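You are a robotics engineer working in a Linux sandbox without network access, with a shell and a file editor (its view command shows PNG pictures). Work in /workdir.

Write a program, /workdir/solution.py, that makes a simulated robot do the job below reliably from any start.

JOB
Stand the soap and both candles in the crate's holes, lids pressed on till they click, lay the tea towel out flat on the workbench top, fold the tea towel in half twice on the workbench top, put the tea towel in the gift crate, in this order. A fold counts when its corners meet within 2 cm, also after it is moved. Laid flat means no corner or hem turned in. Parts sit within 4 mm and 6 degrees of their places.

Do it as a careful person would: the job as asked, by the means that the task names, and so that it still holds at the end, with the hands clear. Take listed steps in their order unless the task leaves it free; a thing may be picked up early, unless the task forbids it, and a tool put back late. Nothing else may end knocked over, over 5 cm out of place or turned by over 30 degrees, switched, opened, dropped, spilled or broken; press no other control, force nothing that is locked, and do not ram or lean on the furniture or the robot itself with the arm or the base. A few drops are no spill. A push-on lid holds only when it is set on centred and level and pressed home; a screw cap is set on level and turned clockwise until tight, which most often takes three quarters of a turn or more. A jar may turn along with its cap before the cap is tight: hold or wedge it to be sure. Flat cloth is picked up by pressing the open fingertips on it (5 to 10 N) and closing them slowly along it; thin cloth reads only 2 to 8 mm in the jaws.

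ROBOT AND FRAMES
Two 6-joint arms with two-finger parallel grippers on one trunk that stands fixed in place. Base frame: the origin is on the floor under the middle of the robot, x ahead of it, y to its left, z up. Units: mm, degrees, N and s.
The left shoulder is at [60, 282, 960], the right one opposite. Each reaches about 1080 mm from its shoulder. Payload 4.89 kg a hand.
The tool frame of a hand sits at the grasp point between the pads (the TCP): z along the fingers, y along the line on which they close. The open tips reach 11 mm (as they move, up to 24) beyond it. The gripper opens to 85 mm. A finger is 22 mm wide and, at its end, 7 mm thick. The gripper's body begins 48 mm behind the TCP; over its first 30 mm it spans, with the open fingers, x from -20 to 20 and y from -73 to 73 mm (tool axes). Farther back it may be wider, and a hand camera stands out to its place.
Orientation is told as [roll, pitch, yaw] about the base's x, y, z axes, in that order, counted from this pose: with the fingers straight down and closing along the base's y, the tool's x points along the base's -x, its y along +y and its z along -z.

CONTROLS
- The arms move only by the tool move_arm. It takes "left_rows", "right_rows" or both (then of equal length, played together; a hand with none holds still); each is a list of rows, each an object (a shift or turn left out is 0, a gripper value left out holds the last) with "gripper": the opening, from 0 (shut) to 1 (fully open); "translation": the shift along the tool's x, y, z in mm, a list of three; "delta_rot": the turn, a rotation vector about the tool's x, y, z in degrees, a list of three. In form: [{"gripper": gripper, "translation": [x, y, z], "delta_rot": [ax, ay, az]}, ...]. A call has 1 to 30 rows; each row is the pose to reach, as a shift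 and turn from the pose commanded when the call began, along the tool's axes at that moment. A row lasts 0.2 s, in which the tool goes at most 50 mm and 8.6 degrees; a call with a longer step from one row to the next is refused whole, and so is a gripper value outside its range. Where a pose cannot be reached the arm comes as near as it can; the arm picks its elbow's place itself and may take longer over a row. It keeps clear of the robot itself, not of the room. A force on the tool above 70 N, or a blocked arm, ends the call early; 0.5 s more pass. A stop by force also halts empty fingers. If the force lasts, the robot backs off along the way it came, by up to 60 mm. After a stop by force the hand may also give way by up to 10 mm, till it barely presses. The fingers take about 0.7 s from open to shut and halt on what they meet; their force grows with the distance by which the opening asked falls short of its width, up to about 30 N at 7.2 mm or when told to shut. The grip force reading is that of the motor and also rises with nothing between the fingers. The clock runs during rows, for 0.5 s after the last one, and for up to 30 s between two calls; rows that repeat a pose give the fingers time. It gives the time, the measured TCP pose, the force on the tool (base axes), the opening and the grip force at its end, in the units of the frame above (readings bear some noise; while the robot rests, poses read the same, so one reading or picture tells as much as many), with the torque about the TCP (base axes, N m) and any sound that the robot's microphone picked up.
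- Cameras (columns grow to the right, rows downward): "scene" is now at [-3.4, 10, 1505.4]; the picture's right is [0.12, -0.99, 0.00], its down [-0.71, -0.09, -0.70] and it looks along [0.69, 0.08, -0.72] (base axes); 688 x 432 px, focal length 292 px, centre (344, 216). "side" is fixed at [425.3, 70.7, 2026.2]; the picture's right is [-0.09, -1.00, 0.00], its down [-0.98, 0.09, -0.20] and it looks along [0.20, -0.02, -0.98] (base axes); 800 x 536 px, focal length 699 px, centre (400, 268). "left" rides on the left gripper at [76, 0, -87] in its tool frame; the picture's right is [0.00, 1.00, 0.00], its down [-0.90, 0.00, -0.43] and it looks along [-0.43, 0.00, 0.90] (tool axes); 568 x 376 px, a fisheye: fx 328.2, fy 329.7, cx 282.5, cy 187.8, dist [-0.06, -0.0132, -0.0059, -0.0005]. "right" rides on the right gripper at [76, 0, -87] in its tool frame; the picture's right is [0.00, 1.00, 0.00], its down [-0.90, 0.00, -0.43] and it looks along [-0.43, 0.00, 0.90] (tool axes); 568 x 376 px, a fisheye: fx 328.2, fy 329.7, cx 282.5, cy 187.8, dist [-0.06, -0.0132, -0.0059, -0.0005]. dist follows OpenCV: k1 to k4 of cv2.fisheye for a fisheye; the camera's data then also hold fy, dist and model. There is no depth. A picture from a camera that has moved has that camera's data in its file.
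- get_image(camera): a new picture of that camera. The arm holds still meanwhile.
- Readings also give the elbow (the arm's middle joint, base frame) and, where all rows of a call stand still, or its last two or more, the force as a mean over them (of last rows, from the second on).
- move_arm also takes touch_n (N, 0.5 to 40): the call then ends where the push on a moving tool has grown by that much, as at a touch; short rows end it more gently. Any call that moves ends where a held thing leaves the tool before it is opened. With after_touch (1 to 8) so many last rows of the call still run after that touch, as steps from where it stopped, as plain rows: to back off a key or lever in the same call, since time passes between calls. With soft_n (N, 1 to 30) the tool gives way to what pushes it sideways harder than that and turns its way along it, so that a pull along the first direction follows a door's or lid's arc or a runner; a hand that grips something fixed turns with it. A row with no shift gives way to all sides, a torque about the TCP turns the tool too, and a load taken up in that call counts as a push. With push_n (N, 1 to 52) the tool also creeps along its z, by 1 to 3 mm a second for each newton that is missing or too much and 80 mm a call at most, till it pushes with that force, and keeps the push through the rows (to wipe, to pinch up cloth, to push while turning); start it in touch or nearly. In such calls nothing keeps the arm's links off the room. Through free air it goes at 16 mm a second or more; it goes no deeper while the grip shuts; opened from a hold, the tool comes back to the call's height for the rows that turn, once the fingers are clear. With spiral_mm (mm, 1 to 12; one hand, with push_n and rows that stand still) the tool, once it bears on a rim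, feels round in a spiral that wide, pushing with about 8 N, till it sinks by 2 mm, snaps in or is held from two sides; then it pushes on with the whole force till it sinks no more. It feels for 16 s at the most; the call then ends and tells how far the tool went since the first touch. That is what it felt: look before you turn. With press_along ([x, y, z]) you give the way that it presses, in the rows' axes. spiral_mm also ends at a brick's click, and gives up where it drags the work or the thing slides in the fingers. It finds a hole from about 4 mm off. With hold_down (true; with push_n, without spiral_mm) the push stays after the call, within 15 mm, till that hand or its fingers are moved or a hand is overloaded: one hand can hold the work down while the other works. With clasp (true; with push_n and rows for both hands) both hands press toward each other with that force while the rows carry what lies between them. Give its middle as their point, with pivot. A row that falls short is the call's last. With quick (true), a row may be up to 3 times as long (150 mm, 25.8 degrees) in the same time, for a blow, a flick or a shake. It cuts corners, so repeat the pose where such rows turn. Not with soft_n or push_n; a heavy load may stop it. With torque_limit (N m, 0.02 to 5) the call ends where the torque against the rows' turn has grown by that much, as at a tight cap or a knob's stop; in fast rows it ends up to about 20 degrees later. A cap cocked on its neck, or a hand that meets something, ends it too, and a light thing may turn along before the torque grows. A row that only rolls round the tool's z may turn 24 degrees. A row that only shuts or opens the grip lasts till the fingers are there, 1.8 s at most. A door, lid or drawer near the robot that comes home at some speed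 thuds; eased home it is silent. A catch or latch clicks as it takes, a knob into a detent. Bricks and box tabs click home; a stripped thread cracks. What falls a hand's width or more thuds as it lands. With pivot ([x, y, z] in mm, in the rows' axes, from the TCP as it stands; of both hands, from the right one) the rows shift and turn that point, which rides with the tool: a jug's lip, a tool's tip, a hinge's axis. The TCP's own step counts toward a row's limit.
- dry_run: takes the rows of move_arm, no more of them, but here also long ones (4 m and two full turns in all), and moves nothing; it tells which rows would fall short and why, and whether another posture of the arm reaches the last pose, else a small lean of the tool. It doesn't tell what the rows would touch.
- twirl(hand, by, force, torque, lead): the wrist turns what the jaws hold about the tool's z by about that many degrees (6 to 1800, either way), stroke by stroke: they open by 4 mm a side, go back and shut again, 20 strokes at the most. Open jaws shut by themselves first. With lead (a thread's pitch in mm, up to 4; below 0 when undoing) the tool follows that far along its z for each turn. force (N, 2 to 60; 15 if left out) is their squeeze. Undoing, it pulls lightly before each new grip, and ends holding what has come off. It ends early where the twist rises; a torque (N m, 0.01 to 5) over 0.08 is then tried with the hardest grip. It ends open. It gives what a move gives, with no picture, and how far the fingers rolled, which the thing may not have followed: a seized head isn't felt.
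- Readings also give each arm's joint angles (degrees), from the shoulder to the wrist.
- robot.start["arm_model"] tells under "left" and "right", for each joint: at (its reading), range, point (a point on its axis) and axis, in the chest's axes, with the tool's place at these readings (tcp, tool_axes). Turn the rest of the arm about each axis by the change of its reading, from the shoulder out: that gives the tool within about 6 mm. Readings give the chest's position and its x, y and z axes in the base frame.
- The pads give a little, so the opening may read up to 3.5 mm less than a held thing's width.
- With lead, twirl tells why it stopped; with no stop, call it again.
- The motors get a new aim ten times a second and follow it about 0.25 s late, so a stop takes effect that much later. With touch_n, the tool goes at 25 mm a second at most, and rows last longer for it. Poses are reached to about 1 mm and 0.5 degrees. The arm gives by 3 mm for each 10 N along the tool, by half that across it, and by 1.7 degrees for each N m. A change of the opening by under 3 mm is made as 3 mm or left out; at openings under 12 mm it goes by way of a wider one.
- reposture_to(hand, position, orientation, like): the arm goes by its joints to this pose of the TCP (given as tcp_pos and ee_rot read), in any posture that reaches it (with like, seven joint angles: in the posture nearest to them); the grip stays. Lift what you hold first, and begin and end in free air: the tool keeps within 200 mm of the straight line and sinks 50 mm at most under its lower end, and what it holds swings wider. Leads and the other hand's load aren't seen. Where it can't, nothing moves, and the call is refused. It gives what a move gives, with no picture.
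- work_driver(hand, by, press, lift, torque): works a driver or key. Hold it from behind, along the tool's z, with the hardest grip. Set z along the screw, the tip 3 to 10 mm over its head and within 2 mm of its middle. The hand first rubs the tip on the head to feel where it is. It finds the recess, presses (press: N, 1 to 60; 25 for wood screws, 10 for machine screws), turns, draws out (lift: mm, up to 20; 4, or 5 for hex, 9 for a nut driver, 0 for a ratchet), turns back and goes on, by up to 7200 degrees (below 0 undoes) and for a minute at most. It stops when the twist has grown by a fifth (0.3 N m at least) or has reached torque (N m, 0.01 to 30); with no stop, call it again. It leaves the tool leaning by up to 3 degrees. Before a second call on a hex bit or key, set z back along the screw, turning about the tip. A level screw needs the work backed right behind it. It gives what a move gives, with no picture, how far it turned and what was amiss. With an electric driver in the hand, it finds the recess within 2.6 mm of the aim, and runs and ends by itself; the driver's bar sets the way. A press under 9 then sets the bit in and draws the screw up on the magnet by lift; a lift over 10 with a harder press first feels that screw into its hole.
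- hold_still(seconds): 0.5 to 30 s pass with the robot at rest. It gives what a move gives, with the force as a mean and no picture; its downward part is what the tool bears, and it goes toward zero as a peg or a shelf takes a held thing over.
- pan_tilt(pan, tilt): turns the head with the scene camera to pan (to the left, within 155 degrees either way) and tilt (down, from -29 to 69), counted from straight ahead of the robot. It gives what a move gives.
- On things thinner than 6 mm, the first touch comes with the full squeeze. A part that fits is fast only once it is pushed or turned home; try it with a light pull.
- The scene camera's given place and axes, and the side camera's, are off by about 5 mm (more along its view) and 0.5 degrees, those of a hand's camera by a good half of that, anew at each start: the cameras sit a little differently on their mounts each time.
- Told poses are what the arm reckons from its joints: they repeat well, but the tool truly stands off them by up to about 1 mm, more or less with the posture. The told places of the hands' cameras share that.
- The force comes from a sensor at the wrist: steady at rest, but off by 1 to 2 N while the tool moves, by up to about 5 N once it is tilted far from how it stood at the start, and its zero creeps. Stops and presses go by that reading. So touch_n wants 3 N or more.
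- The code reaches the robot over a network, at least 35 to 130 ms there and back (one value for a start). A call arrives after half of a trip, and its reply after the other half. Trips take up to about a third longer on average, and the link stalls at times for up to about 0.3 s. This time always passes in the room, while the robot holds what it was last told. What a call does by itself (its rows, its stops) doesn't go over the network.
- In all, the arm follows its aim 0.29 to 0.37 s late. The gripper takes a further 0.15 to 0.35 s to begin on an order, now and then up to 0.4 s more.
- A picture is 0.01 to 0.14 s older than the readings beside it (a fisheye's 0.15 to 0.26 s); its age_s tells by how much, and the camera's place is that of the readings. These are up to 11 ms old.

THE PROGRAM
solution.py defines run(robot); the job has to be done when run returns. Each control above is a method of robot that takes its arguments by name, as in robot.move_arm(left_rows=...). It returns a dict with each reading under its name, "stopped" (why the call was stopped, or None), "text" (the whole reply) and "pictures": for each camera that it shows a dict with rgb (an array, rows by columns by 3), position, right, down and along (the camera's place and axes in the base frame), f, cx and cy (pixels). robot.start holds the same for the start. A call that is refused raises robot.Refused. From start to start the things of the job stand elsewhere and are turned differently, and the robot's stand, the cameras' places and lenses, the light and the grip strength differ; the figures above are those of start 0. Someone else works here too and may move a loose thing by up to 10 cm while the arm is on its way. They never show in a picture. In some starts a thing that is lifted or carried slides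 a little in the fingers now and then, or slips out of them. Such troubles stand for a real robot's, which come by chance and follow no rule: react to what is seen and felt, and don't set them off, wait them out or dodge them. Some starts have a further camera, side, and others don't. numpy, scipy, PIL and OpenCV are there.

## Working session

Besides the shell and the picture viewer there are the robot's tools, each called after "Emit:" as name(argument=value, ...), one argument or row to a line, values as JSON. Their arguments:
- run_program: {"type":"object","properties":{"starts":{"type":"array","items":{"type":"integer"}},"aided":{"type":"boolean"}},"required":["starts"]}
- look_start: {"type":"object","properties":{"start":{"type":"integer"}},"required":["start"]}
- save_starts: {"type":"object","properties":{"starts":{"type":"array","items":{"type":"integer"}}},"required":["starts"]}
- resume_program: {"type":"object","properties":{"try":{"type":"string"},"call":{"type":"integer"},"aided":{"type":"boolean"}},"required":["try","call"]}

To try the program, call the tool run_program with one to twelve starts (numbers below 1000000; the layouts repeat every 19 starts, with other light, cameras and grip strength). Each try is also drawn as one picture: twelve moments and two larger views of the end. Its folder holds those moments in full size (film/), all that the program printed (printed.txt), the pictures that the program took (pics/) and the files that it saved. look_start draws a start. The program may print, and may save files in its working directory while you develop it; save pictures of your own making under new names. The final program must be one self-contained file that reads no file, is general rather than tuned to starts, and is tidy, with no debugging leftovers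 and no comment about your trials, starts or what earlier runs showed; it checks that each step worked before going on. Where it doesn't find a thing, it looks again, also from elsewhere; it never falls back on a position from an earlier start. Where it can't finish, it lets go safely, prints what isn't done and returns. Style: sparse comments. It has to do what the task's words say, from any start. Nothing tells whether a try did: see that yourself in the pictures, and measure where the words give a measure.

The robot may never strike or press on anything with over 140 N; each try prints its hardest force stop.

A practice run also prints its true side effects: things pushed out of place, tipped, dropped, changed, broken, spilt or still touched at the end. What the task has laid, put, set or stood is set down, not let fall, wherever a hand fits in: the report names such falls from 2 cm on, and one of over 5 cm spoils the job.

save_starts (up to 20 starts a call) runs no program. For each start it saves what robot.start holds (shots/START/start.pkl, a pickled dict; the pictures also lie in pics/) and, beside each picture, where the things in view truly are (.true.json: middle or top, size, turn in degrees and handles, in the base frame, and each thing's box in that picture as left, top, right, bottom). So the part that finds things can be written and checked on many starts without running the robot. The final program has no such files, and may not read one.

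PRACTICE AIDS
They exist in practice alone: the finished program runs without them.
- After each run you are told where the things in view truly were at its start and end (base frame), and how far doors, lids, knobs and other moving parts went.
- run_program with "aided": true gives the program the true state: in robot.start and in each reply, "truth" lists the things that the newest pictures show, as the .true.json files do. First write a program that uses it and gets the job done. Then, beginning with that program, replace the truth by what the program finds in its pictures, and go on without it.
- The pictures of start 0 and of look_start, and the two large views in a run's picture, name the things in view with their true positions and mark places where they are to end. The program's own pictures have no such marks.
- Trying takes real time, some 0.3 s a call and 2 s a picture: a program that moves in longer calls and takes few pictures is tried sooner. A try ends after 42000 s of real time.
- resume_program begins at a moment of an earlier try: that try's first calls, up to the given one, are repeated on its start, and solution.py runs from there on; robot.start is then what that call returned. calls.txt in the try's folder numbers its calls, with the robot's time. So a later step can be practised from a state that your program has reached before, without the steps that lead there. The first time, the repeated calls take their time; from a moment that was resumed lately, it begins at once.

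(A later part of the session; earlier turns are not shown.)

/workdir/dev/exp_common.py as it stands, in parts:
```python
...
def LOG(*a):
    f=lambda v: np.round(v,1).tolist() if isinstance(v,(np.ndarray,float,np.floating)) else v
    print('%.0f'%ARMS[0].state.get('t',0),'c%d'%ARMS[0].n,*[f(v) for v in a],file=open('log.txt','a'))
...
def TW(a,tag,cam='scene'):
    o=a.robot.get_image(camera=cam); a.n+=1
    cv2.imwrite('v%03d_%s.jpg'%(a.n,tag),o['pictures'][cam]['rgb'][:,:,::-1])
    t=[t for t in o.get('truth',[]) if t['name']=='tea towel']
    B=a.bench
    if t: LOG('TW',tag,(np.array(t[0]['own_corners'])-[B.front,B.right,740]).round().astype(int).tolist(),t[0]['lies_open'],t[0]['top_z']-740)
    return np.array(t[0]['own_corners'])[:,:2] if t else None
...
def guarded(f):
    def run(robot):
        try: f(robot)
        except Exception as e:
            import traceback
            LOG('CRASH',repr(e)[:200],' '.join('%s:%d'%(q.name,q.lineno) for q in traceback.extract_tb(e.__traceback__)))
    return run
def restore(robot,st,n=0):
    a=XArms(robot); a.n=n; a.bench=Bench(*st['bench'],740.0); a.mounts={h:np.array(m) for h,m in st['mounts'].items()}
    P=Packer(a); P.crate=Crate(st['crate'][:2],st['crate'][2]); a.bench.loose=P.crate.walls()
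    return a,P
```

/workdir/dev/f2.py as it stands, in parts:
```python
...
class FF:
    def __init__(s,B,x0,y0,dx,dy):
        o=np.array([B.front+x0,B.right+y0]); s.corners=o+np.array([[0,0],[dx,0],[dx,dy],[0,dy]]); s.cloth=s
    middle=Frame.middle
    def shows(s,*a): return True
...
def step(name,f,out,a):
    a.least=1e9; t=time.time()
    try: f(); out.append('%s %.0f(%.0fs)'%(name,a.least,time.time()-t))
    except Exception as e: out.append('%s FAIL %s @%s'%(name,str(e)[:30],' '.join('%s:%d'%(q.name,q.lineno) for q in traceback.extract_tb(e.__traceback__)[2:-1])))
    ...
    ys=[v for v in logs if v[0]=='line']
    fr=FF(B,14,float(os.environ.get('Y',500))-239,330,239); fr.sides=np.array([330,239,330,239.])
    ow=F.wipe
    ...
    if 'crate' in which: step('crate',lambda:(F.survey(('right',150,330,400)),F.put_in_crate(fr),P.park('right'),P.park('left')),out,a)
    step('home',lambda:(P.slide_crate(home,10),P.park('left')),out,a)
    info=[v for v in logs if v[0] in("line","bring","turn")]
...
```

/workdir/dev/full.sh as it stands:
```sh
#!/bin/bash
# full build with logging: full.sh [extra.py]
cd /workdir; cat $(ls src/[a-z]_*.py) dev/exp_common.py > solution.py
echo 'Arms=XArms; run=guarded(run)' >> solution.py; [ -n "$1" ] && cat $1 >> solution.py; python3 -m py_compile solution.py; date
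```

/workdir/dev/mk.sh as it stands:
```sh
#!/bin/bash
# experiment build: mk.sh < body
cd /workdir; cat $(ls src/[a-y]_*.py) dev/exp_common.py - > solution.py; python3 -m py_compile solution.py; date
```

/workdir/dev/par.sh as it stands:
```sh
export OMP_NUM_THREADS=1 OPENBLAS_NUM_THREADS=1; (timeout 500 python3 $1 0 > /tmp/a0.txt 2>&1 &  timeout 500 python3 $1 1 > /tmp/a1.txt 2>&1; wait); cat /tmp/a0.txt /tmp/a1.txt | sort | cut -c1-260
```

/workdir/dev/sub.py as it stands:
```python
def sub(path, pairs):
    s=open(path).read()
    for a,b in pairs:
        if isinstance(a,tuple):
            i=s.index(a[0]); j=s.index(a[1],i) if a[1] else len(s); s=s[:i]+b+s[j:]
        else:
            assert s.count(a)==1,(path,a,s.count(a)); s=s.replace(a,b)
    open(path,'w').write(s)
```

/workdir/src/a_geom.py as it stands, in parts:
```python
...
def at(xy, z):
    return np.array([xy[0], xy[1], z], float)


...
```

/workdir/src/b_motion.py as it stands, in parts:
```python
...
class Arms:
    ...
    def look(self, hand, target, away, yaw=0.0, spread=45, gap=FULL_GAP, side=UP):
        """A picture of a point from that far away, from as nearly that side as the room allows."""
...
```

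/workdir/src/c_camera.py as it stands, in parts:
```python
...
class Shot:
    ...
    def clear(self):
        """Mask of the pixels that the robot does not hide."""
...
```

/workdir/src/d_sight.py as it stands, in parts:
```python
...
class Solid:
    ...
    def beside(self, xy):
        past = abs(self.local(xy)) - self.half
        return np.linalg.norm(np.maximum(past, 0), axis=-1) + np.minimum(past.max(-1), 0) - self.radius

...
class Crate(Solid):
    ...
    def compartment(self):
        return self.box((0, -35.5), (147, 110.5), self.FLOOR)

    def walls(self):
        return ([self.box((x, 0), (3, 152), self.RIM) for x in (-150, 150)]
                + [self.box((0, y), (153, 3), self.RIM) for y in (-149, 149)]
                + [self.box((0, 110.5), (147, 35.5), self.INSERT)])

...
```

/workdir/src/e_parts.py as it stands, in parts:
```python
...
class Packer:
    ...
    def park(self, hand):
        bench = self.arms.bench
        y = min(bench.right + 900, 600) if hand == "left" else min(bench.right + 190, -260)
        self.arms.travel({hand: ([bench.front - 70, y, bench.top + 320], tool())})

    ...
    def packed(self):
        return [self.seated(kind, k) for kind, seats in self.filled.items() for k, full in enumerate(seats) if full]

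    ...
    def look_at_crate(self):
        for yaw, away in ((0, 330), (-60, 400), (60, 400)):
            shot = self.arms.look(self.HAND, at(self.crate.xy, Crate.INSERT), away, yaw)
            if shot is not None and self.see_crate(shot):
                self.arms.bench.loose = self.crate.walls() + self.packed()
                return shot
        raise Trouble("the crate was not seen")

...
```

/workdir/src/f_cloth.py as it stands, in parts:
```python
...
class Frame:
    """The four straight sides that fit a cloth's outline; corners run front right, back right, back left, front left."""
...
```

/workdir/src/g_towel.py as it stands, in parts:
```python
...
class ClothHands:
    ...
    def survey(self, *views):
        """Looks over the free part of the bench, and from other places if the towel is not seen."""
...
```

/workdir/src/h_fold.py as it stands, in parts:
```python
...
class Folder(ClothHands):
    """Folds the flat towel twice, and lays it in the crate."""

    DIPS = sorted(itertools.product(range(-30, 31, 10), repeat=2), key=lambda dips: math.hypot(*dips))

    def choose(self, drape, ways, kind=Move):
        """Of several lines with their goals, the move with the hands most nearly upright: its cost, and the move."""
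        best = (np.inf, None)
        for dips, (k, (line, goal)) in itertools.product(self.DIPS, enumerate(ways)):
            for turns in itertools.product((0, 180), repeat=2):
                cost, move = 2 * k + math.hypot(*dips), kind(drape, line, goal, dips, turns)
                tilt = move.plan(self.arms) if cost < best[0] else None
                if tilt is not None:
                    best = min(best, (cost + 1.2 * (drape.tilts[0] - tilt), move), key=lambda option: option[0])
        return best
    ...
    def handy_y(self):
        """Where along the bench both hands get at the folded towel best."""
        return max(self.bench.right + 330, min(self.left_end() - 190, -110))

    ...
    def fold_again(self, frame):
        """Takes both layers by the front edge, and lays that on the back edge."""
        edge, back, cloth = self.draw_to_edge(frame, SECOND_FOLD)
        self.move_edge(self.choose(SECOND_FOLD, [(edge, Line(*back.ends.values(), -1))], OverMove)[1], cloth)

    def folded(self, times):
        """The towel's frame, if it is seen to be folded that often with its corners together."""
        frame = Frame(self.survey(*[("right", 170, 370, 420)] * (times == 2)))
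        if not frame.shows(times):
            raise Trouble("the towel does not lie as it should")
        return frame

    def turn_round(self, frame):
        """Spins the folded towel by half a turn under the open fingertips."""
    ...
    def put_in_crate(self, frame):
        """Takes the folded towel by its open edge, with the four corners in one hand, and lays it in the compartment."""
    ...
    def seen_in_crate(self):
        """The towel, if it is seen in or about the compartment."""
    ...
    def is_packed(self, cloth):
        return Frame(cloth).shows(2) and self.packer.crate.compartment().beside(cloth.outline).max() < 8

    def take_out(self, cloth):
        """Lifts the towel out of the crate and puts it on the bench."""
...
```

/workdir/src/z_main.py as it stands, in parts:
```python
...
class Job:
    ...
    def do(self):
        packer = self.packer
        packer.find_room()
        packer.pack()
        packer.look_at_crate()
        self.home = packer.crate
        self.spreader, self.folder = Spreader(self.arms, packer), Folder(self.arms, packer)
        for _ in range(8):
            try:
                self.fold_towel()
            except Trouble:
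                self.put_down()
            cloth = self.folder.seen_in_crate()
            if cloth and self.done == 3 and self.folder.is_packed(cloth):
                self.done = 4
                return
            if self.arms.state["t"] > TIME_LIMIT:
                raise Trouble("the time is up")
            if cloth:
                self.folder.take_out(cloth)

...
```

```bash
cd /workdir; cat src/e_parts.py
```

```text
# ---------------------------------------------------------------- the soap, the candles and their lids

def finger_spheres(p, r, gap):
    return np.array([[*(p + r @ [x, side * (gap / 2 + radius), tip_reach(gap) - back]), radius]
                     for side in (-1, 1) for x in (-7, 0, 7) for back, radius in ((4, 4), (14, 6), (30, 9))])


class Grasp:
    """A way to hold a part, from where it stands to its seat."""

    def __init__(self, part, start, end, width):
        self.start, self.end, self.width = start, end, width
        self.inset = 5.0 if part.kind == "lid" else 9.0
        self.opening = min(FULL_GAP, width + 20)

    def pose(self, xy, top, r):
        return at(xy, top - self.inset) - (tip_reach(self.width) - self.inset) * r[:, 2], r


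class Packer:
    """Finds the crate, and stands the parts in it."""

    HAND = "left"

    def __init__(self, arms):
        self.arms = arms
        self.crate, self.parts, self.shots, self.turning_spot = None, [], [], None
        self.filled = {"soap": [False], "candle": [False, False], "lid": [False, False]}
        self.clicked = [False, False]

    def park(self, hand):
        bench = self.arms.bench
        y = min(bench.right + 900, 600) if hand == "left" else min(bench.right + 190, -260)
        self.arms.travel({hand: ([bench.front - 70, y, bench.top + 320], tool())})

    def find_room(self):
        arms = self.arms
        for pan, tilt in ((None, None), (8, 48), (-10, 55), (25, 55), (8, 38)):
            if pan is not None:
                arms.call("pan_tilt", pan=pan, tilt=tilt)
            shot = arms.shot("scene")
            arms.bench = find_bench(shot)
            self.crate = arms.bench and find_crate(shot, arms.bench)
            if self.crate:
                break
        else:
            raise Trouble("the workbench and the crate were not found")
        self.calibrate()
        bench = arms.bench
        for ahead, aside in ((90, 130), (60, 190), (130, 100)):
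            shot = arms.look("right", [bench.front + ahead, bench.right + aside, bench.top], 330)
            exact = shot and find_bench(shot, bench)
            if exact:
                arms.bench = exact
                break
        self.turning_spot = np.array([bench.front + 180, self.crate.xy[1]])
        self.park("right")

    def calibrate(self):
        arms = self.arms
        for turn in (0, 25, -25):
            self.park("left")
            shots = [arms.look("right", at(self.crate.xy, Crate.INSERT), 340, 60 + turn / 2)]
            self.park("right")
            for yaw in (-100, 100, 0):
                shots.append(arms.look("left", at(self.crate.xy, Crate.INSERT), 320, yaw + turn, 15))
            shots = [shot for shot in shots if shot]
            self.crate = find_crate(shots[-1], arms.bench) or self.crate
            found = calibrate(shots, self.crate)
            if found:
                arms.mounts, self.crate = found
                return
        raise Trouble("the cameras could not be made to agree on the crate")

    def see_crate(self, shot):
        crate = copy.copy(self.crate)
        if crate.snap(shot) < 150:
            crate = find_crate(shot, self.arms.bench, self.crate.yaw + np.arange(-40, 41, 2))
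            if crate is None or crate.snap(shot) < 110:
                return False
        self.crate = crate
        return True

    def seated(self, kind, k):
        """The part as it stands in its place."""
        seat = self.crate.slot() if kind == "soap" else self.crate.holes()[k]
        return Part(kind, seat.xy, seat.yaw, Part.SEATS[kind])

    def packed(self):
        return [self.seated(kind, k) for kind, seats in self.filled.items() for k, full in enumerate(seats) if full]

    def check_seats(self, shot):
        """Notes which seats are filled; gives those that the picture tells of."""
        told = set()
        for kind, k in (("soap", 0), ("lid", 0), ("lid", 1), ("candle", 0), ("candle", 1)):
            covered = kind == "candle" and self.filled[kind][k] and (self.seated("lid", k).showing(shot) or 0) > 0.3
            share = 1.0 if covered or kind == "candle" and self.filled["lid"][k] else self.seated(kind, k).showing(shot)
            if share is not None:
                self.filled[kind][k] = share > (0.4 if self.filled[kind][k] else 0.93)
                told.add((kind, k))
        self.clicked = [clicked and on for clicked, on in zip(self.clicked, self.filled["lid"])]
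        return told

    def without_packed(self, shot, *kinds):
        for part in self.packed():
            if part.kind in kinds:
                shot.hide(part.hull(Crate.INSERT))
        return shot

    def survey(self):
        """Looks at the crate, from several sides if need be, till every part is accounted for."""
        arms, self.parts, self.shots, told = self.arms, [], [], set()
        for yaw, away in ((0, 320), (-80, 330), (80, 330), (0, 420), (-130, 400), (130, 400)):
            shot = arms.look(self.HAND, at(self.crate.xy, Crate.INSERT), away, yaw)
            if shot is None or not self.see_crate(shot):
                continue
            told |= self.check_seats(shot)
            self.shots.append(self.without_packed(shot, *self.filled))
            self.parts += [new for new in find_parts(shot, arms.bench, self.crate)
                           if all(old.kind != new.kind or dist(old.xy, new.xy) > 15 for old in self.parts)]
            arms.bench.loose = self.crate.walls() + self.packed() + self.parts
            missing = [seats.count(False) - sum(part.kind == kind for part in self.parts)
                       for kind, seats in self.filled.items()]
            LOG("survey", missing, len(told))
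            if not any(missing) and (self.parts or len(told) == 5):
                return
            if min(missing) < 0:
                self.parts = []

    def next_move(self, doubtful):
        for kind, seats in self.filled.items():
            moves = [(part, k) for part in self.parts if part.kind == kind for k, full in enumerate(seats)
                     if not full and (kind != "lid" or self.filled["candle"][k])]
            if moves and kind not in doubtful:
                return min(moves, key=lambda move: dist(move[0].xy, self.seated(kind, move[1]).xy))
        return None

    def undone(self):
        return ([f"a {kind} is not in its place" for kind, seats in self.filled.items() if not all(seats)]
                or ["a lid has not clicked"] * (not all(self.clicked)))

    def pack(self):
        """Puts in the parts that stand ready; then it sees to those that gave trouble or lie about."""
        pressed, doubtful = [0, 0], set()
        for _ in range(26):
            self.survey()
            move = self.next_move(doubtful)
            slack = [k for k in (0, 1) if self.filled["lid"][k] and not self.clicked[k] and pressed[k] < 5]
            missing = [kind for kind, seats in self.filled.items() if not all(seats)]
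            try:
                if move:
                    doubtful.add(move[0].kind)
                    self.transfer(*move)
                    doubtful.remove(move[0].kind)
                elif slack:
                    k = slack[0]
                    pressed[k] += 1
                    if pressed[k] % 2:
                        self.press_lid(k)
                    else:
                        self.filled["lid"][k] = False
                        self.arms.bench.loose = self.crate.walls() + self.packed()
                        self.stand_up("lid", [at(self.crate.holes()[k].xy, self.seated("lid", k).top)])
                elif missing:
                    doubtful.discard(missing[0])
                    self.stand_up(missing[0], self.spots_of(missing[0]))
                else:
                    return
            except Trouble:
                self.let_go()

    def spots_of(self, kind):
        """Where the last pictures show the colour of a kind of part, in and about the crate."""
        spots = []
        for shot in self.shots:
            for pixels in patches(shot, kind):
                spot = shot.on_level(pixels.mean(0), Crate.INSERT)
                if self.crate.beside(spot) < 120 and spot[0] < self.arms.bench.ledge and all(dist(spot, s) > 40 for s in spots):
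                    spots.append(spot)
        return sorted(spots, key=self.crate.beside)[:3]

    def find_fallen(self, kind, spots):
        """Of the parts at these spots the one that leans most."""
        found = []
        for spot in spots:
            shots = [self.arms.look(self.HAND, spot, 260, side=side) for side in ((0, -0.6, 1), (-0.7, 0, 1), (0, 0.6, 1))]
            with contextlib.suppress(Trouble):
                found.append(Fallen(kind, spot, [self.without_packed(shot, kind) for shot in shots if shot], self.crate))
                LOG("fallen", kind, found[-1].middle, 10 * found[-1].axes[:, 2], found[-1].miss)
        if not found:
            raise Trouble(f"the {kind} was not found")
        return min(found, key=lambda fallen: fallen.axes[2, 2])

    def righting(self, fallen, soap):
        """A slanted grip across a fallen part, and the same hand with the part stood up on the compartment's floor."""
        def fit(p, r, gap):
            balls = finger_spheres(p, r, gap)
            fingers = min((solid.gap(balls[:, :3]) - balls[:, 3]).min() for solid in (*solids, *floors))
            return fingers > 0.5 and min(arms.clearance({self.HAND: (p - back * r[:, 2], r)}) for back in (0, 60)) > 3

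        arms, up, room = self.arms, fallen.axes[:, 2], self.crate.compartment()
        solids = arms.bench.loose
        floors = [self.crate.box((0, 0), (153, 152), Crate.FLOOR), self.crate.box((0, 0), (999, 999), BENCH_TOP)]
        lean = math.degrees(math.acos(np.clip(up[2], -1, 1)))
        hinge = unit(np.cross(up, UP))
        lines = fallen.axes.T[:2] if soap else [turned(up, turn) @ hinge for turn in range(0, 180, 30)]
        grips = []
        for line, way, slant, deep in itertools.product(lines, (1, -1), range(-60, 61, 10), (10, 6, 2)):
            width, z = np.ptp(fallen.shape @ fallen.axes.T @ line), turned(line, slant) @ unit(line * line[2] - UP)
            r = np.column_stack([np.cross(way * line, z), way * line, z])
            p = fallen.middle + (deep - tip_reach(width)) * z
            if abs(line[2]) < 0.6 and fit(p, r, min(FULL_GAP, width + 16)):
                grips.append((p, r, width, 10 - deep))
        spots = [room.place(local) for local in itertools.product((0, -70, 70), (0, -40, 40))]
        spots = [xy for xy in spots if min(solid.beside(xy) for solid in solids) > 55]
        for by in (min(lean, 120), min(lean, 90), lean / 2, 0):
            tip = turned(hinge, by)
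            height = Crate.FLOOR - (fallen.shape @ (tip @ fallen.axes)[2]).min()
            for p, r, width, _ in sorted(grips, key=lambda grip: max(grip[1][2, 2], (tip @ grip[1])[2, 2]) + grip[3] / 50)[:24]:
                for yaw, xy in itertools.product(sorted(range(-150, 181, 30), key=abs), spots):
                    turn = turned(UP, yaw) @ tip
                    end = at(xy, height) + turn @ (p - fallen.middle), turn @ r
                    if fit(*end, min(FULL_GAP, width + 12)) and self.swing_over((p, r), end):
                        return (p, r), end, width
        raise Trouble("there is no room to stand a part up")

    def swing_over(self, start, end):
        """Waypoints from one low pose to another, if they are clear."""
        way = [{self.HAND: (at(p, z), r)} for (p, r), z in ((start, Crate.RIM + 85), (end, Crate.RIM + 85), (end, end[0][2] + 12))]
        return way if min(map(self.arms.clearance, self.arms.plan(way, start={self.HAND: start}))) > 3 else None

    def stand_up(self, kind, spots):
        arms, hand = self.arms, self.HAND
        fallen = self.find_fallen(kind, spots)
        same = [part for part in self.parts if part.kind == kind and dist(part.xy, fallen.middle[:2]) < 30]
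        if same and fallen.axes[2, 2] > 0.98:
            return
        arms.bench.loose = [solid for solid in arms.bench.loose if solid not in same]
        (p, r), end, width = self.righting(fallen, kind == "soap")
        LOG("right", width, 10 * r[:, 2], 10 * end[1][:, 2], end[0])
        arms.travel({hand: (p - 60 * r[:, 2], r, min(FULL_GAP, width + 16))}, settle=3)
        if arms.move({hand: (p, r)}, step=5, touch_n=6) and dist(arms.pos(hand), p) > 4:
            raise Trouble(f"something is in the way of the {kind}")
        arms.fingers({hand: [max(0.0, width - 12)] * 3})
        if abs(arms.gap(hand) - width) > 9 or arms.move(*self.swing_over((p, r), end), step=18, swing=6, settle=3):
            raise Trouble(f"the {kind} was missed")
        arms.lower(hand, 16, 6, 2.5)
        LOG("down", arms.gap(hand), arms.pos(hand) - end[0], arms.force(hand))
        arms.fingers({hand: [arms.gap(hand) + 14] * 2})
        arms.move({hand: (arms.pos(hand) - 60 * end[1][:, 2], end[1])}, step=15)

    def let_go(self):
        arms, hand = self.arms, self.HAND
        if 15 < arms.gap(hand) < 75 and arms.state[hand + "_grip_force"] > 12:
            arms.lower(hand, arms.pos(hand)[2] - BENCH_TOP - 24, 5)
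            arms.fingers({hand: [arms.gap(hand) + 14] * 2})
        arms.rise(hand, max(10.0, BENCH_TOP + 125 - arms.pos(hand)[2]))

    def room_for(self, p, r, gap, without):
        """Clearance of the arm, and of the fingers, with the hand low over the crate."""
        arm = min(self.arms.clearance({self.HAND: (p + lift * UP, r)}) for lift in (0, 25, 55))
        balls = finger_spheres(p, r, gap)
        return arm, min((solid.gap(balls[:, :3]) - balls[:, 3]).min()
                        for solid in self.arms.bench.loose if solid not in without)

    def choose_grasp(self, part, seat):
        if part.kind == "soap":
            turns = [wrap(seat.yaw - part.yaw, 180) + half for half in (0, 180)]
            options = [(part.yaw + quarter, turn, 70.0 if quarter % 180 else 25.0)
                       for quarter in (0, 90, 180, 270) for turn in turns]
        else:
            options = [(yaw, turn, 2 * part.radius) for yaw in range(-165, 181, 15)
                       for turn in (0, -30, 30, -60, 60, -90, 90)]
        without = [solid for solid in self.arms.bench.loose if min(dist(solid.xy, p.xy) for p in (part, seat)) < 5
                   and isinstance(solid, Part)]
        best = (np.inf, None)
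        for pitch in (0, 10, 20, 30):
            for yaw, turn, width in options:
                cost = pitch + 0.05 * abs(wrap(yaw)) + 0.1 * abs(turn) + 12 * (width == 70)
                if cost >= best[0]:
                    continue
                grasp = Grasp(part, tool(yaw, pitch), tool(yaw + turn, pitch), width)
                arm, fingers = np.min([
                    self.room_for(*grasp.pose(part.xy, part.top, grasp.start), grasp.opening, without),
                    self.room_for(*grasp.pose(seat.xy, seat.top, grasp.end), width + 12, without)], axis=0)
                cost += 3 * max(0, 12 - arm) + 4 * max(0, 6 - fingers)
                if arm > 3 and fingers > 1.5 and cost < best[0]:
                    best = (cost, grasp)
        if best[1] is None:
            raise Trouble(f"there is no room to take the {part.kind}")
        return best[1]

    def pick(self, part, grasp):
        arms, hand = self.arms, self.HAND
        p, r = grasp.pose(part.xy, part.top, grasp.start)
        arms.travel({hand: (p + 55 * UP, r, grasp.opening)}, settle=3)
        seen = copy.copy(part)
        if seen.snap(arms.shot(hand), (5, 3, 2)) < 0.3 or dist(seen.xy, part.xy) > 5:
            raise Trouble(f"the {part.kind} is not where it was")
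        part.xy = (part.xy + seen.xy) / 2
        p, r = grasp.pose(part.xy, part.top, grasp.start)
        if arms.move({hand: (p + 30 * UP, r)}, {hand: (p, r)}, step=5, touch_n=6):
            raise Trouble(f"something is in the way of the {part.kind}")
        arms.fingers({hand: [max(0.0, grasp.width - 12)] * 3})
        if abs(arms.gap(hand) - grasp.width) > 4:
            arms.fingers({hand: [grasp.opening] * 2})
            raise Trouble(f"the {part.kind} was missed")

    def carry(self, part, grasp, goal, r, stop):
        """Takes the held part low over everything on its way, to stop that far above where it is to stand."""
        arms, hand = self.arms, self.HAND
        p0, r0 = arms.pose(hand)
        p1 = grasp.pose(goal.xy, goal.top, r)[0]
        way = np.linspace(p0[:2], p1[:2], 30)
        reach = part.radius + np.linalg.norm(part.half) + 12
        clear = max([Crate.INSERT] + [solid.top for solid in arms.bench.loose if solid is not part
                                      and solid.beside(way).min() < reach]) + 12
        z = max(p1[2] + max(stop, clear - (goal.top - goal.height)), p0[2])
        arms.move({hand: (at(p0, z), r0)}, {hand: (at(p1, z), r)}, {hand: (p1 + stop * UP, r)},
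                  step=18, swing=6, settle=3)
        if abs(arms.gap(hand) - grasp.width) > 4:
            raise Trouble(f"the {part.kind} slipped out")

    def transfer(self, part, k):
        arms, hand, lid = self.arms, self.HAND, part.kind == "lid"
        depth = 7.0 if lid else Crate.INSERT - Crate.FLOOR
        grasp = self.choose_grasp(part, self.seated(part.kind, k))
        self.pick(part, grasp)
        home, yaw, clicks = self.crate.local(part.xy), self.crate.yaw, arms.clicks
        for _ in range(2):
            r = turned(UP, self.crate.yaw - yaw) @ grasp.end
            self.carry(part, grasp, self.seated(part.kind, k), r, depth + 10)
            aim = self.aim(part, grasp, k, depth + 10)
            if aim is not None:
                break
            arms.rise(hand, 90)
            arms.call("hold_still", seconds=0.5)
            self.see_crate(arms.shot(hand))
        if aim is None or not self.insert(*grasp.pose(aim, self.seated(part.kind, k).top, r), depth):
            back = copy.copy(part)
            back.xy = self.crate.place(home) if self.crate.beside(self.crate.place(home)) < 0 else part.xy
            self.carry(part, grasp, back, turned(UP, self.crate.yaw - yaw) @ grasp.start, 16)
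            raise Trouble(f"the {part.kind} did not go in")
        arms.fingers({hand: [grasp.width + 12] * 2})
        arms.rise(hand, 40)
        self.filled[part.kind][k] = True
        arms.bench.loose = self.crate.walls() + self.packed() + [p for p in self.parts if p is not part]
        if lid:
            self.clicked[k] = arms.clicks > clicks
            self.press_lid(k)

    def aim(self, part, grasp, k, above):
        """The seat's middle after a look from right above it, or None if the crate is not where it was."""
        shot, seat = self.arms.shot(self.HAND), self.seated(part.kind, k)
        held = Part(part.kind, seat.xy, seat.yaw, Part.SEATS[part.kind] + above)
        for solid in (held, *self.packed(), *[p for p in self.parts if p is not part]):
            shot.hide(solid.hull())
        crate = copy.copy(self.crate)
        agreeing = crate.snap(shot, (3, 2))
        seen = crate.place(self.crate.local(seat.xy))
        LOG("aim", part.kind, agreeing, seen - seat.xy, crate.yaw - self.crate.yaw)
        if agreeing < 22:
            return None
        return (seat.xy + seen) / 2 if agreeing > 45 else seat.xy

    def insert(self, p, r, depth):
        arms, hand = self.arms, self.HAND

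        def short():
            return arms.pos(hand)[2] - p[2]

        arms.move({hand: (p + (depth + 5) * UP, r)}, {hand: (p - 4 * UP, r)}, step=2.5, touch_n=5)
        LOG("touch", short())
        if short() > 1.5:
            arms.press(hand, 9)
            LOG("press", short())
        if 3 < short() < depth - 6:
            arms.press(hand, 14, 8, soft_n=3)
            LOG("soft", short())
        if max(3, depth - 6) < short() < depth + 9:
            arms.press(hand, 11, 3, spiral_mm=3.5)
            LOG("spiral", short())
        return short() < max(5, depth - 8)

    def press_lid(self, k):
        arms, hand = self.arms, self.HAND
        now = bearing(arms.rot(hand)[:2, 1]) - 90
        for pitch, yaw in ((pitch, yaw) for pitch in (0, 10, 20, 30) for yaw in (now, 0, -30, 30, -60, 60)):
            r = tool(yaw, pitch)
            p = tips_on(at(self.crate.holes()[k].xy, self.seated("lid", k).top), r, 0.0)
            if min(arms.clearance({hand: (p + lift * UP, r)}) for lift in (-3, 25)) > 6:
                break
        else:
            raise Trouble("there is no room to press a lid")
        arms.travel({hand: (p + 22 * UP, r, 0.0)}, settle=3)
        clicks = arms.clicks
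        if not arms.lower(hand, 27, 5):
            raise Trouble("no lid was felt on the candle")
        LOG("lid top", arms.pos(hand)[2] - p[2])
        for force in (26, 40, 52):
            arms.press(hand, force, 9)
            LOG("lid", force, arms.pos(hand)[2] - p[2], arms.state.get("heard"))
            if self.clicked[k] or arms.clicks > clicks:
                self.clicked[k] = True
                break
        arms.rise(hand, 40)

    def look_at_crate(self):
        for yaw, away in ((0, 330), (-60, 400), (60, 400)):
            shot = self.arms.look(self.HAND, at(self.crate.xy, Crate.INSERT), away, yaw)
            if shot is not None and self.see_crate(shot):
                self.arms.bench.loose = self.crate.walls() + self.packed()
                return shot
        raise Trouble("the crate was not seen")

    def left_limit(self):
        """How far to the left of the crate the bench is bare."""
        bench, start = self.arms.bench, self.crate.rim()[0][:, 1].max() + 10
        shot = self.arms.look(self.HAND, [bench.front + 180, min(start + 60, bench.left - 230), bench.top], 360, 0, gap=0)
        if shot is None or start > bench.left - 60:
            return start
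        view = TopView(shot, (bench.front + 15, start), (bench.front + 350, bench.left - 20), bench.top + 10, 2.0)
        r, g, b = np.moveaxis(view.logs(3.0), -1, 0)
        red, yellow = (v - np.median(v[:, :15][view.seen[:, :15]]) for v in (r - g, g - b))
        taken = opened(view.seen & (abs(red - 0.75 * yellow) > 0.13), 3)
        return view.y[taken].min() if taken.any() else bench.left - 60

    def make_room(self, width):
        """Slides the crate aside till that much of the bench is free to the right of it, and sets it square."""
        bench, crate = self.arms.bench, self.crate
        yaw = -90.0 if abs(wrap(crate.yaw + 90)) < 105 else 90.0
        if abs(wrap(crate.yaw - yaw)) < 10 and crate.rim()[0][:, 1].min() > bench.right + width - 15:
            return
        limit = self.left_limit() - 18
        y = min(limit - 153, max(crate.xy[1], bench.right + width + 153))
        self.turning_spot = np.array([bench.front + 180, min(y, limit - 218)])
        LOG("room", limit - bench.right, y - crate.xy[1], wrap(yaw - crate.yaw))
        self.slide_crate(Crate((min(crate.xy[0], bench.front + 200), y), yaw), 14)

    def slide_crate(self, goal, within):
        arms, hand = self.arms, self.HAND
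        for _ in range(4):
            self.look_at_crate()
            crate, turn = self.crate, wrap(goal.yaw - self.crate.yaw)
            LOG("slide", goal.xy - crate.xy, turn)
            if dist(crate.xy, goal.xy) + 2.5 * abs(turn) < within:
                return
            pivot = self.turning_spot if abs(turn) > 20 else min(crate.xy, goal.xy, key=lambda xy: xy[1])
            turns = np.linspace(0, turn, 2 + int(abs(turn) / 12))
            stages = [crate, *(Crate(pivot, crate.yaw + by) for by in turns), Crate(goal.xy, crate.yaw + turn)]
            arms.bench.loose = []
            holds = []
            for spot, along in (((150, -20), 90), ((-150, -20), 90), ((0, -149), 0), ((90, -149), 0), ((-90, -149), 0),
                                ((150, -100), 90), ((-150, -100), 90)):
                for flip in (0, 180):
                    path = [{hand: (at(c.place(spot), BENCH_TOP + 38), tool(c.yaw + along + flip))} for c in stages]
                    room = min(map(arms.clearance, path[:1] + arms.plan(path[1:], start=path[0])))
                    lever = abs(normal(unit(goal.xy - crate.xy)) @ (crate.place(spot) - crate.xy))
                    if room > 10 and abs(arms.swing_and_spin(hand, *path[0][hand], *path[-1][hand])[1]) < 130:
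                        holds.append((lever + 0.2 * abs(wrap(crate.yaw + along + flip)), len(holds), path))
            if not holds:
                raise Trouble("the crate cannot be taken hold of")
            path = min(holds)[2]
            p, r = path[0][hand]
            arms.travel({hand: (p + 60 * UP, r, 30.0)})
            if not arms.move({hand: (p + 24 * UP, r)}, path[0], step=5, touch_n=6):
                arms.fingers({hand: [0.0] * 3})
                if 2.5 < arms.gap(hand) < 10:
                    arms.move(*path[1:], step=8, swing=2.5, settle=2)
                    yaw = crate.yaw + wrap(bearing(arms.rot(hand)[:, 1]) - bearing(r[:, 1]))
                    self.crate = Crate(Crate(arms.pos(hand)[:2], yaw).place(-crate.local(p)), yaw)
                    LOG("slid", arms.force(hand), arms.gap(hand))
                arms.fingers({hand: [26.0] * 2})
            arms.rise(hand, 70)
        self.look_at_crate()
```

```bash
cd /workdir/dev; PYTHONPATH=. python3 /tmp/e.py; cat > /tmp/e.py <<'EOF'
from sub import sub
sub('../src/h_fold.py',[
('''math.hypot(*dips))

    def choose''','''math.hypot(*dips))
    slack = 0.0

    def choose'''),
('if not frame.shows(times):','if not frame.shows(times, self.slack):'),
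('return Frame(cloth).shows(2) and','return Frame(cloth).shows(2, self.slack + 4) and'),
])
sub('../src/z_main.py',[
('''            if cloth:
''','''            self.folder.slack += 0.7
            if cloth:
'''),
])
s=open('f2.py').read()
i=s.index("    fr=FF(B,14,float"); j=s.index("    step('home'")
s=s[:i]+'''    Y=float(os.environ.get('Y',500))
    fr=FF(B,14,Y-239,330,239)
    ow=F.wipe
    def wp(st):
        ow(st); fr.corners=fr.corners+np.mean([e-s for s,e in st.values()],0)
    F.wipe=wp
    if 'f2' in which: step('f2',lambda:(F.survey(),F.fold_again(fr)),out,a); F.held.clear()
    yy=max(Y-120+B.right,F.handy_y())-B.right
    fr=FF(B,130,yy-120,168,239)
    if 'turn' in which: step('turn',lambda:(F.survey(('right',170,370,420)),F.turn_round(fr)),out,a)
    if os.environ.get('T'): fr=FF(B,41,F.handy_y()-B.right-120,168,239)
    if 'crate' in which: step('crate',lambda:(F.survey(('right',170,370,420)),F.put_in_crate(fr),P.park('right'),P.park('left')),out,a)
    if 'out' in which:
        room=P.crate.compartment(); cl=type('C',(),{})(); cl.mask=np.ones((70,70),bool); cl.points=np.tile(room.xy,(700,1))
        F.look_closer=lambda h,c:c
        step('out',lambda:(P.look_at_crate(),a.look('left',at(room.xy,746),360,gap=0.) or 1/0,F.take_out(cl)),out,a)
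'''+s[j:]
s=s.replace("s.cloth=s\n","s.cloth=type('C',(),dict(print_middle=lambda c:[0,1],middle=[0,0],edges_in=lambda c,e:np.ones(9,bool)))(); s.sides=np.array([dx,dy,dx,dy],float)\n    yaw=Frame.yaw\n")
open('f2.py','w').write(s)
EOF
PYTHONPATH=. python3 /tmp/e.py; cd ..; bash dev/full.sh; STEPS=f1,f2,turn,crate,out bash dev/par.sh dev/f2.py
```

```text
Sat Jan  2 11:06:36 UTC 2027
 0 568 -530 room 18(0s) f1 21(5s) f2 23(2s) turn 35(0s) crate 18(15s) out 17(1s) home 18(0s) [(line,180,(0,180),(-10,10),(24,25,(-10,20))),(line,90,(0,0),(0,0),(0,-10,(0,0))),(bring,array([0.,-50.])),(line,90,(0,0),(0,0),(36,0,(0,0)))]
 1 518 -380 room 18(1s) f1 20(7s) f2 23(2s) turn 35(0s) crate 18(4s) out 18(1s) home 18(1s) [(line,0,(180,0),(10,-10),(24,35,(20,-10))),(line,90,(0,0),(0,0),(0,-10,(0,0))),(bring,array([0.,0.])),(line,90,(0,0),(0,-10),(36,24,(0,-20)))]
 2 418 -580 room 17(1s) f1 23(5s) f2 23(2s) turn 35(0s) crate 18(2s) out 18(1s) home 17(1s) [(line,180,(0,180),(-10,10),(24,35,(-10,20))),(line,90,(0,0),(0,10),(0,-10,(0,10))),(bring,array([0.,0.])),(line,90,(0,0),(-10,20),(12,24,(-10,20)))]
 3 468 -480 room 31(0s) f1 24(6s) f2 23(2s) turn 35(0s) crate 19(2s) out 21(1s) home 31(0s) [(line,0,(180,0),(10,-10),(36,35,(20,-10))),(line,90,(0,0),(0,0),(0,-10,(0,0))),(bring,array([0.,0.])),(line,90,(0,0),(0,0),(24,24,(0,0)))]
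 4 518 -480 room 83(0s) f1 22(4s) f2 23(2s) turn 35(0s) crate 19(15s) out 20(1s) home 21(0s) [(line,180,(0,180),(-10,10),(24,35,(-10,20))),(line,90,(0,0),(0,0),(0,-10,(0,0))),(bring,array([0.,-50.])),(line,90,(0,0),(0,0),(36,0,(0,0)))]
 5 518 -480 room 33(1s) f1 22(4s) f2 23(2s) turn 35(0s) crate 19(2s) out 28(1s) home 33(1s) [(line,180,(0,180),(-10,10),(24,35,(-10,20))),(line,90,(0,0),(0,0),(0,-10,(0,0))),(bring,array([0.,0.])),(line,90,(0,0),(0,0),(24,24,(0,0)))]
 6 418 -430 room 18(0s) f1 23(8s) f2 23(2s) turn 35(0s) crate 18(7s) out 17(1s) home 18(0s) [(line,0,(180,0),(10,-10),(24,35,(20,-10))),(line,90,(0,0),(0,0),(0,-10,(0,0))),(bring,array([0.,0.])),(line,90,(0,0),(0,0),(36,0,(0,0)))]
 7 418 -530 room 18(0s) f1 18(4s) f2 20(2s) turn 35(0s) crate 18(7s) out 17(1s) home 18(0s) [(line,0,(180,0),(10,0),(36,35,(20,0))),(line,90,(0,0),(0,10),(0,-10,(0,10))),(bring,array([0.,0.])),(line,90,(0,0),(0,10),(24,0,(0,10)))]
 8 518 -480 room 17(0s) f1 22(4s) f2 23(2s) turn 35(0s) crate 18(9s) out 17(1s) home 17(0s) [(line,180,(0,180),(-10,10),(24,35,(-10,20))),(line,90,(0,0),(0,0),(0,-10,(0,0))),(bring,array([0.,0.])),(line,90,(0,0),(0,0),(36,0,(0,-10)))]
 9 468 -480 room 18(1s) f1 24(6s) f2 23(2s) turn 35(0s) crate 18(2s) out 18(1s) home 18(1s) [(line,0,(180,0),(10,-10),(36,35,(20,-10))),(line,90,(0,0),(0,0),(0,-10,(0,0))),(bring,array([0.,0.])),(line,90,(0,0),(0,0),(24,24,(0,0)))]
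10 418 -480 room 84(0s) f1 17(8s) f2 23(2s) turn 35(0s) crate 19(2s) out 20(1s) home 31(0s) [(line,0,(180,0),(10,0),(36,35,(20,0))),(line,90,(0,0),(0,0),(0,-10,(0,0))),(bring,array([0.,0.])),(line,90,(0,0),(0,10),(24,24,(0,10)))]
11 468 -380 room 18(0s) f1 17(8s) f2 18(2s) turn 35(0s) crate 18(14s) out 17(1s) home 18(0s) [(line,0,(180,0),(10,-10),(24,35,(20,-10))),(line,90,(0,0),(0,0),(0,-10,(0,0))),(bring,array([0.,-50.])),(line,90,(0,0),(0,0),(36,0,(0,-10)))]
12 418 -480 room 18(0s) f1 17(8s) f2 23(2s) turn 35(0s) crate 18(7s) out 17(1s) home 18(0s) [(line,0,(180,0),(10,0),(36,35,(20,0))),(line,90,(0,0),(0,0),(0,-10,(0,0))),(bring,array([0.,0.])),(line,90,(0,0),(0,10),(36,0,(0,10)))]
13 418 -380 room 18(0s) f1 22(8s) f2 22(2s) turn 36(0s) crate 17(2s) out 18(1s) home 18(0s) [(line,0,(180,0),(10,-10),(24,35,(20,-10))),(line,90,(0,0),(0,0),(0,-10,(0,0))),(bring,array([0.,0.])),(line,90,(0,0),(0,0),(36,24,(0,0)))]
14 418 -430 room 18(0s) f1 23(8s) f2 23(2s) turn 35(0s) crate 18(7s) out 17(1s) home 18(0s) [(line,0,(180,0),(10,-10),(24,35,(20,-10))),(line,90,(0,0),(0,0),(0,-10,(0,0))),(bring,array([0.,0.])),(line,90,(0,0),(0,0),(36,0,(0,0)))]
15 468 -480 room 18(1s) f1 24(6s) f2 23(2s) turn 35(0s) crate 18(2s) out 18(1s) home 18(1s) [(line,0,(180,0),(10,-10),(36,35,(20,-10))),(line,90,(0,0),(0,0),(0,-10,(0,0))),(bring,array([0.,0.])),(line,90,(0,0),(0,0),(24,24,(0,0)))]
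16 568 -480 room 83(0s) f1 21(4s) f2 23(2s) turn 35(0s) crate 19(2s) out 28(1s) home 31(0s) [(line,180,(0,180),(-10,10),(24,35,(-10,20))),(line,90,(0,0),(0,0),(0,-10,(0,0))),(bring,array([0.,0.])),(line,90,(0,0),(0,0),(36,24,(0,0)))]
17 468 -530 room 18(0s) f1 20(5s) f2 23(2s) turn 35(0s) crate 18(2s) out 18(1s) home 18(0s) [(line,180,(0,180),(-10,10),(24,35,(-10,20))),(line,90,(0,0),(0,0),(0,-10,(0,0))),(bring,array([0.,0.])),(line,90,(0,0),(0,0),(12,24,(0,0)))]
18 418 -530 room 52(1s) f1 18(4s) f2 20(2s) turn 35(0s) crate 19(2s) out 18(1s) home 51(1s) [(line,0,(180,0),(10,0),(36,35,(20,0))),(line,90,(0,0),(0,10),(0,-10,(0,10))),(bring,array([0.,0.])),(line,90,(0,0),(0,10),(12,24,(0,10)))]
```

```bash
cd /workdir; cat /tmp/body.py; cat dev/lg.sh dev/vs.sh
```

```text
ST={'bench':(420.0,-428.0),'crate':[618.4,365.1,90.4],'mounts':{'left':[0.38,3.2,6.0,0.07,0.13,-0.08],'right':[-1.59,0.73,-0.17,-0.16,0.17,0.13]}}
def main(robot):
    a,P=restore(robot,ST,209)
    for k in P.filled: P.filled[k]=[True]*len(P.filled[k])
    a.bench.loose=P.crate.walls()+P.packed()
    F=Folder(a,P)
    fr=Frame(F.survey()); LOG(fr.shows(1))
    F.fold_again(fr)
    fr=Frame(F.survey(("right",200,370,400))); LOG(fr.shows(2))
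    F.turn_round(fr)
    fr=Frame(F.survey(("right",120,330,400))); LOG(fr.shows(2))
    F.put_in_crate(fr)
run=guarded(main)
for d in "$@"; do echo == $d; grep -v "STATE\| slid" runs/$d/log.txt | sed 's/\.0\b//g; s/, /,/g' | cut -c1-${W:-150} | tail -n ${N:-60}; done
#!/bin/bash
# vs.sh run [pattern] -> montage of the TW pictures
cd /workdir/runs/$1; python3 - "$2" <<'PY'
import cv2,numpy as np,glob,sys,re
n=[x for x in sorted(glob.glob('v*.jpg'),key=lambda x:int(re.findall(r'\d+',x)[0])) if re.search(sys.argv[1],x)]
im=[cv2.putText(cv2.resize(cv2.imread(x),(480,318)),x[:-4],(5,20),0,0.7,(0,255,0),2) for x in n][-20:]
while len(im)%4: im.append(im[0]*0)
cv2.imwrite('/workdir/viz/m.png',np.vstack([np.hstack(im[i:i+4]) for i in range(0,len(im),4)]))
PY
```

```bash
cd /workdir; cat > /tmp/body.py <<'EOF'
ST={'bench':(420.0,-428.0),'crate':[618.4,365.1,90.4],'mounts':{'left':[0.38,3.2,6.0,0.07,0.13,-0.08],'right':[-1.59,0.73,-0.17,-0.16,0.17,0.13]}}
def main(robot):
    a,P=restore(robot,ST,209)
    for k in P.filled: P.filled[k]=[True]*len(P.filled[k])
    a.bench.loose=P.crate.walls()+P.packed()
    F=Folder(a,P)
    fr=Frame(F.survey()); LOG(fr.shows(1))
    F.fold_again(fr)
    F.slack=10
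    fr=F.folded(2)
    F.put_in_crate(fr)
    cl=F.seen_in_crate()
    LOG('packed',cl and F.is_packed(cl), cl and P.crate.compartment().beside(cl.outline).max())
    F.take_out(cl)
    TW(a,'end')
run=guarded(main)
EOF
bash dev/mk.sh < /tmp/body.py
```

```text
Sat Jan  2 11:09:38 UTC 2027
```

Emit:
resume_program(
  try="032_start14",
  call=209,
  aided=true,
)

```text
start 14: the program ran to its end; ended at 702 s after 93 calls; force stops 0; side effects: none; picture: runs/051_start14/film.png
truly, at the start (base frame, mm): green potted candle middle [626.0, 171.0, 770.0], turned 86.0 degrees; green potted candle middle [638.0, 354.0, 770.0], turned 86.0 degrees; purple soap bar middle [659.0, 261.0, 770.0], turned 94.0 degrees; wooden candle lid middle [724.0, 186.0, 756.0], turned 86.0 degrees; wooden candle lid middle [734.0, 326.0, 756.0], turned 86.0 degrees; tea towel middle [684.0, -299.0, 765.0], its own corners [[678.0, -331.0, 741.0], [769.0, -223.0, 741.0], [653.0, -237.0, 763.0], [548.0, -383.0, 741.0]], 18% lying open; workbench top top [648.0, 160.0, 740.0], turned -90.0 degrees; gift crate top [679.0, 259.0, 746.0], turned 86.0 degrees; ribbon rack leaflet middle [851.0, -60.0, 991.0], turned -90.0 degrees; gift crate middle [644.0, 262.0, 756.0], turned 86.0 degrees; candle pyramid leaflet middle [851.0, 380.0, 991.0], turned -90.0 degrees
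truly, at the end (base frame, mm): green potted candle middle [509.0, 266.0, 770.0], turned 90.0 degrees; green potted candle middle [507.0, 461.0, 770.0], turned 105.0 degrees; purple soap bar middle [508.0, 362.0, 770.0], turned 90.0 degrees; wooden candle lid middle [509.0, 266.0, 797.0], turned 90.0 degrees; wooden candle lid middle [507.0, 461.0, 797.0], turned 89.0 degrees; tea towel middle [649.0, -49.0, 758.0], its own corners [[598.0, -19.0, 741.0], [571.0, 20.0, 741.0], [662.0, 59.0, 741.0], [620.0, -93.0, 741.0]], 20% lying open; workbench top top [648.0, 160.0, 740.0], turned -90.0 degrees; gift crate top [653.0, 364.0, 746.0], turned 90.0 degrees; ribbon rack leaflet middle [851.0, -60.0, 991.0], turned -90.0 degrees; gift crate middle [618.0, 364.0, 756.0], turned 90.0 degrees
```

```bash
cd /workdir; N=60 W=220 bash dev/lg.sh 051_start14; bash dev/vs.sh 051_start14 '.'
```

```text
== 051_start14
470 c213 TW survey [[19,257,6],[15,263,1],[342,257,1],[343,256,3]] 0.5 11
470 c213 frame [14.8,253.2] [329.9,240.2,328.2,243.3] skew 2 stray 5.9 blunt 6.5
470 c213 True
480 c217 wiped [[1,-0.2,2.1],[1,0.1,2.2]] [[2,-0,5],[1,-0,5]]
488 c222 TW survey [[-29,258,0],[-28,263,-12],[294,256,1],[295,255,3]] 0.5 11
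488 c222 edge [2.1,0.6] 89.7 -3.3
488 c222 line 90 (0,0) (0,0) (0,-10,(0,0))
497 c227 edges 1207 0.9
510 c230 TW stood [[16,274,39],[3,272,38],[294,256,1],[295,255,3]] 0.5 41
522 c232 TW pinch [[13,271,40],[10,271,35],[293,256,1],[294,255,3]] 0.5 40
526 c234 TW hung [[127,270,150],[127,270,143],[293,256,1],[294,255,3]] 0.3 150
526 c234 [2.8,2.8]
531 c236 TW down [[260,267,41],[260,269,34],[295,256,3],[296,255,4]] 0.2 41
545 c242 TW survey [[301,259,3],[291,259,12],[296,256,1],[298,254,2]] 0.3 19
545 c242 frame [136.7,249.1] [169,239.1,166.1,242.7] skew 3.7 stray 3.4 blunt 5.5
548 c244 edges 556 1
576 c254 TW survey [[48,444,3],[59,444,11],[53,447,1],[51,448,3]] 0.3 14
576 c254 frame [43.8,211.1] [168.6,240.9,167.6,239.5] skew 1.2 stray 3 blunt 4.3
588 c258 wiped [[0.7,0.3,4.5],[1.4,-0.1,2.9]] [[2,-0,5],[1,1,5]]
595 c263 TW survey [[-35,444,-9],[-29,444,8],[-31,446,-9],[-33,448,-9]] 0.3 13
595 c263 edge [1.2,0.1] 89.9 4
595 c263 bring [0,0]
602 c266 line 90 (0,0) (0,0) (36,0,(0,0))
612 c271 edges 845 0.7
626 c275 TW stood [[4,440,44],[15,440,37],[0,443,34],[3,444,37]] 0.2 45
633 c277 TW pinch [[13,440,43],[15,440,39],[5,443,33],[9,444,36]] 0.2 43
645 c280 TW hung [[320,904,232],[323,904,231],[327,907,220],[325,908,224]] 0.1 234
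645 c280 [4.4,3.9]
652 c282 TW down [[191,903,52],[192,903,49],[189,905,39],[190,907,43]] 0.2 52
671 c290 TW packed [[150,905,8],[159,907,17],[155,907,7],[154,909,9]] 0.3 19
671 c290 frame [162.1,82.6] [163.8,238.3,165.9,235] skew 2.5 stray 3.5 blunt 5.2
671 c290 packed True -20.6
682 c295 pinched left 55 0 0 12
702 c302 TW end [[178,409,1],[151,448,1],[242,487,1],[200,335,1]] 0.2 65
```

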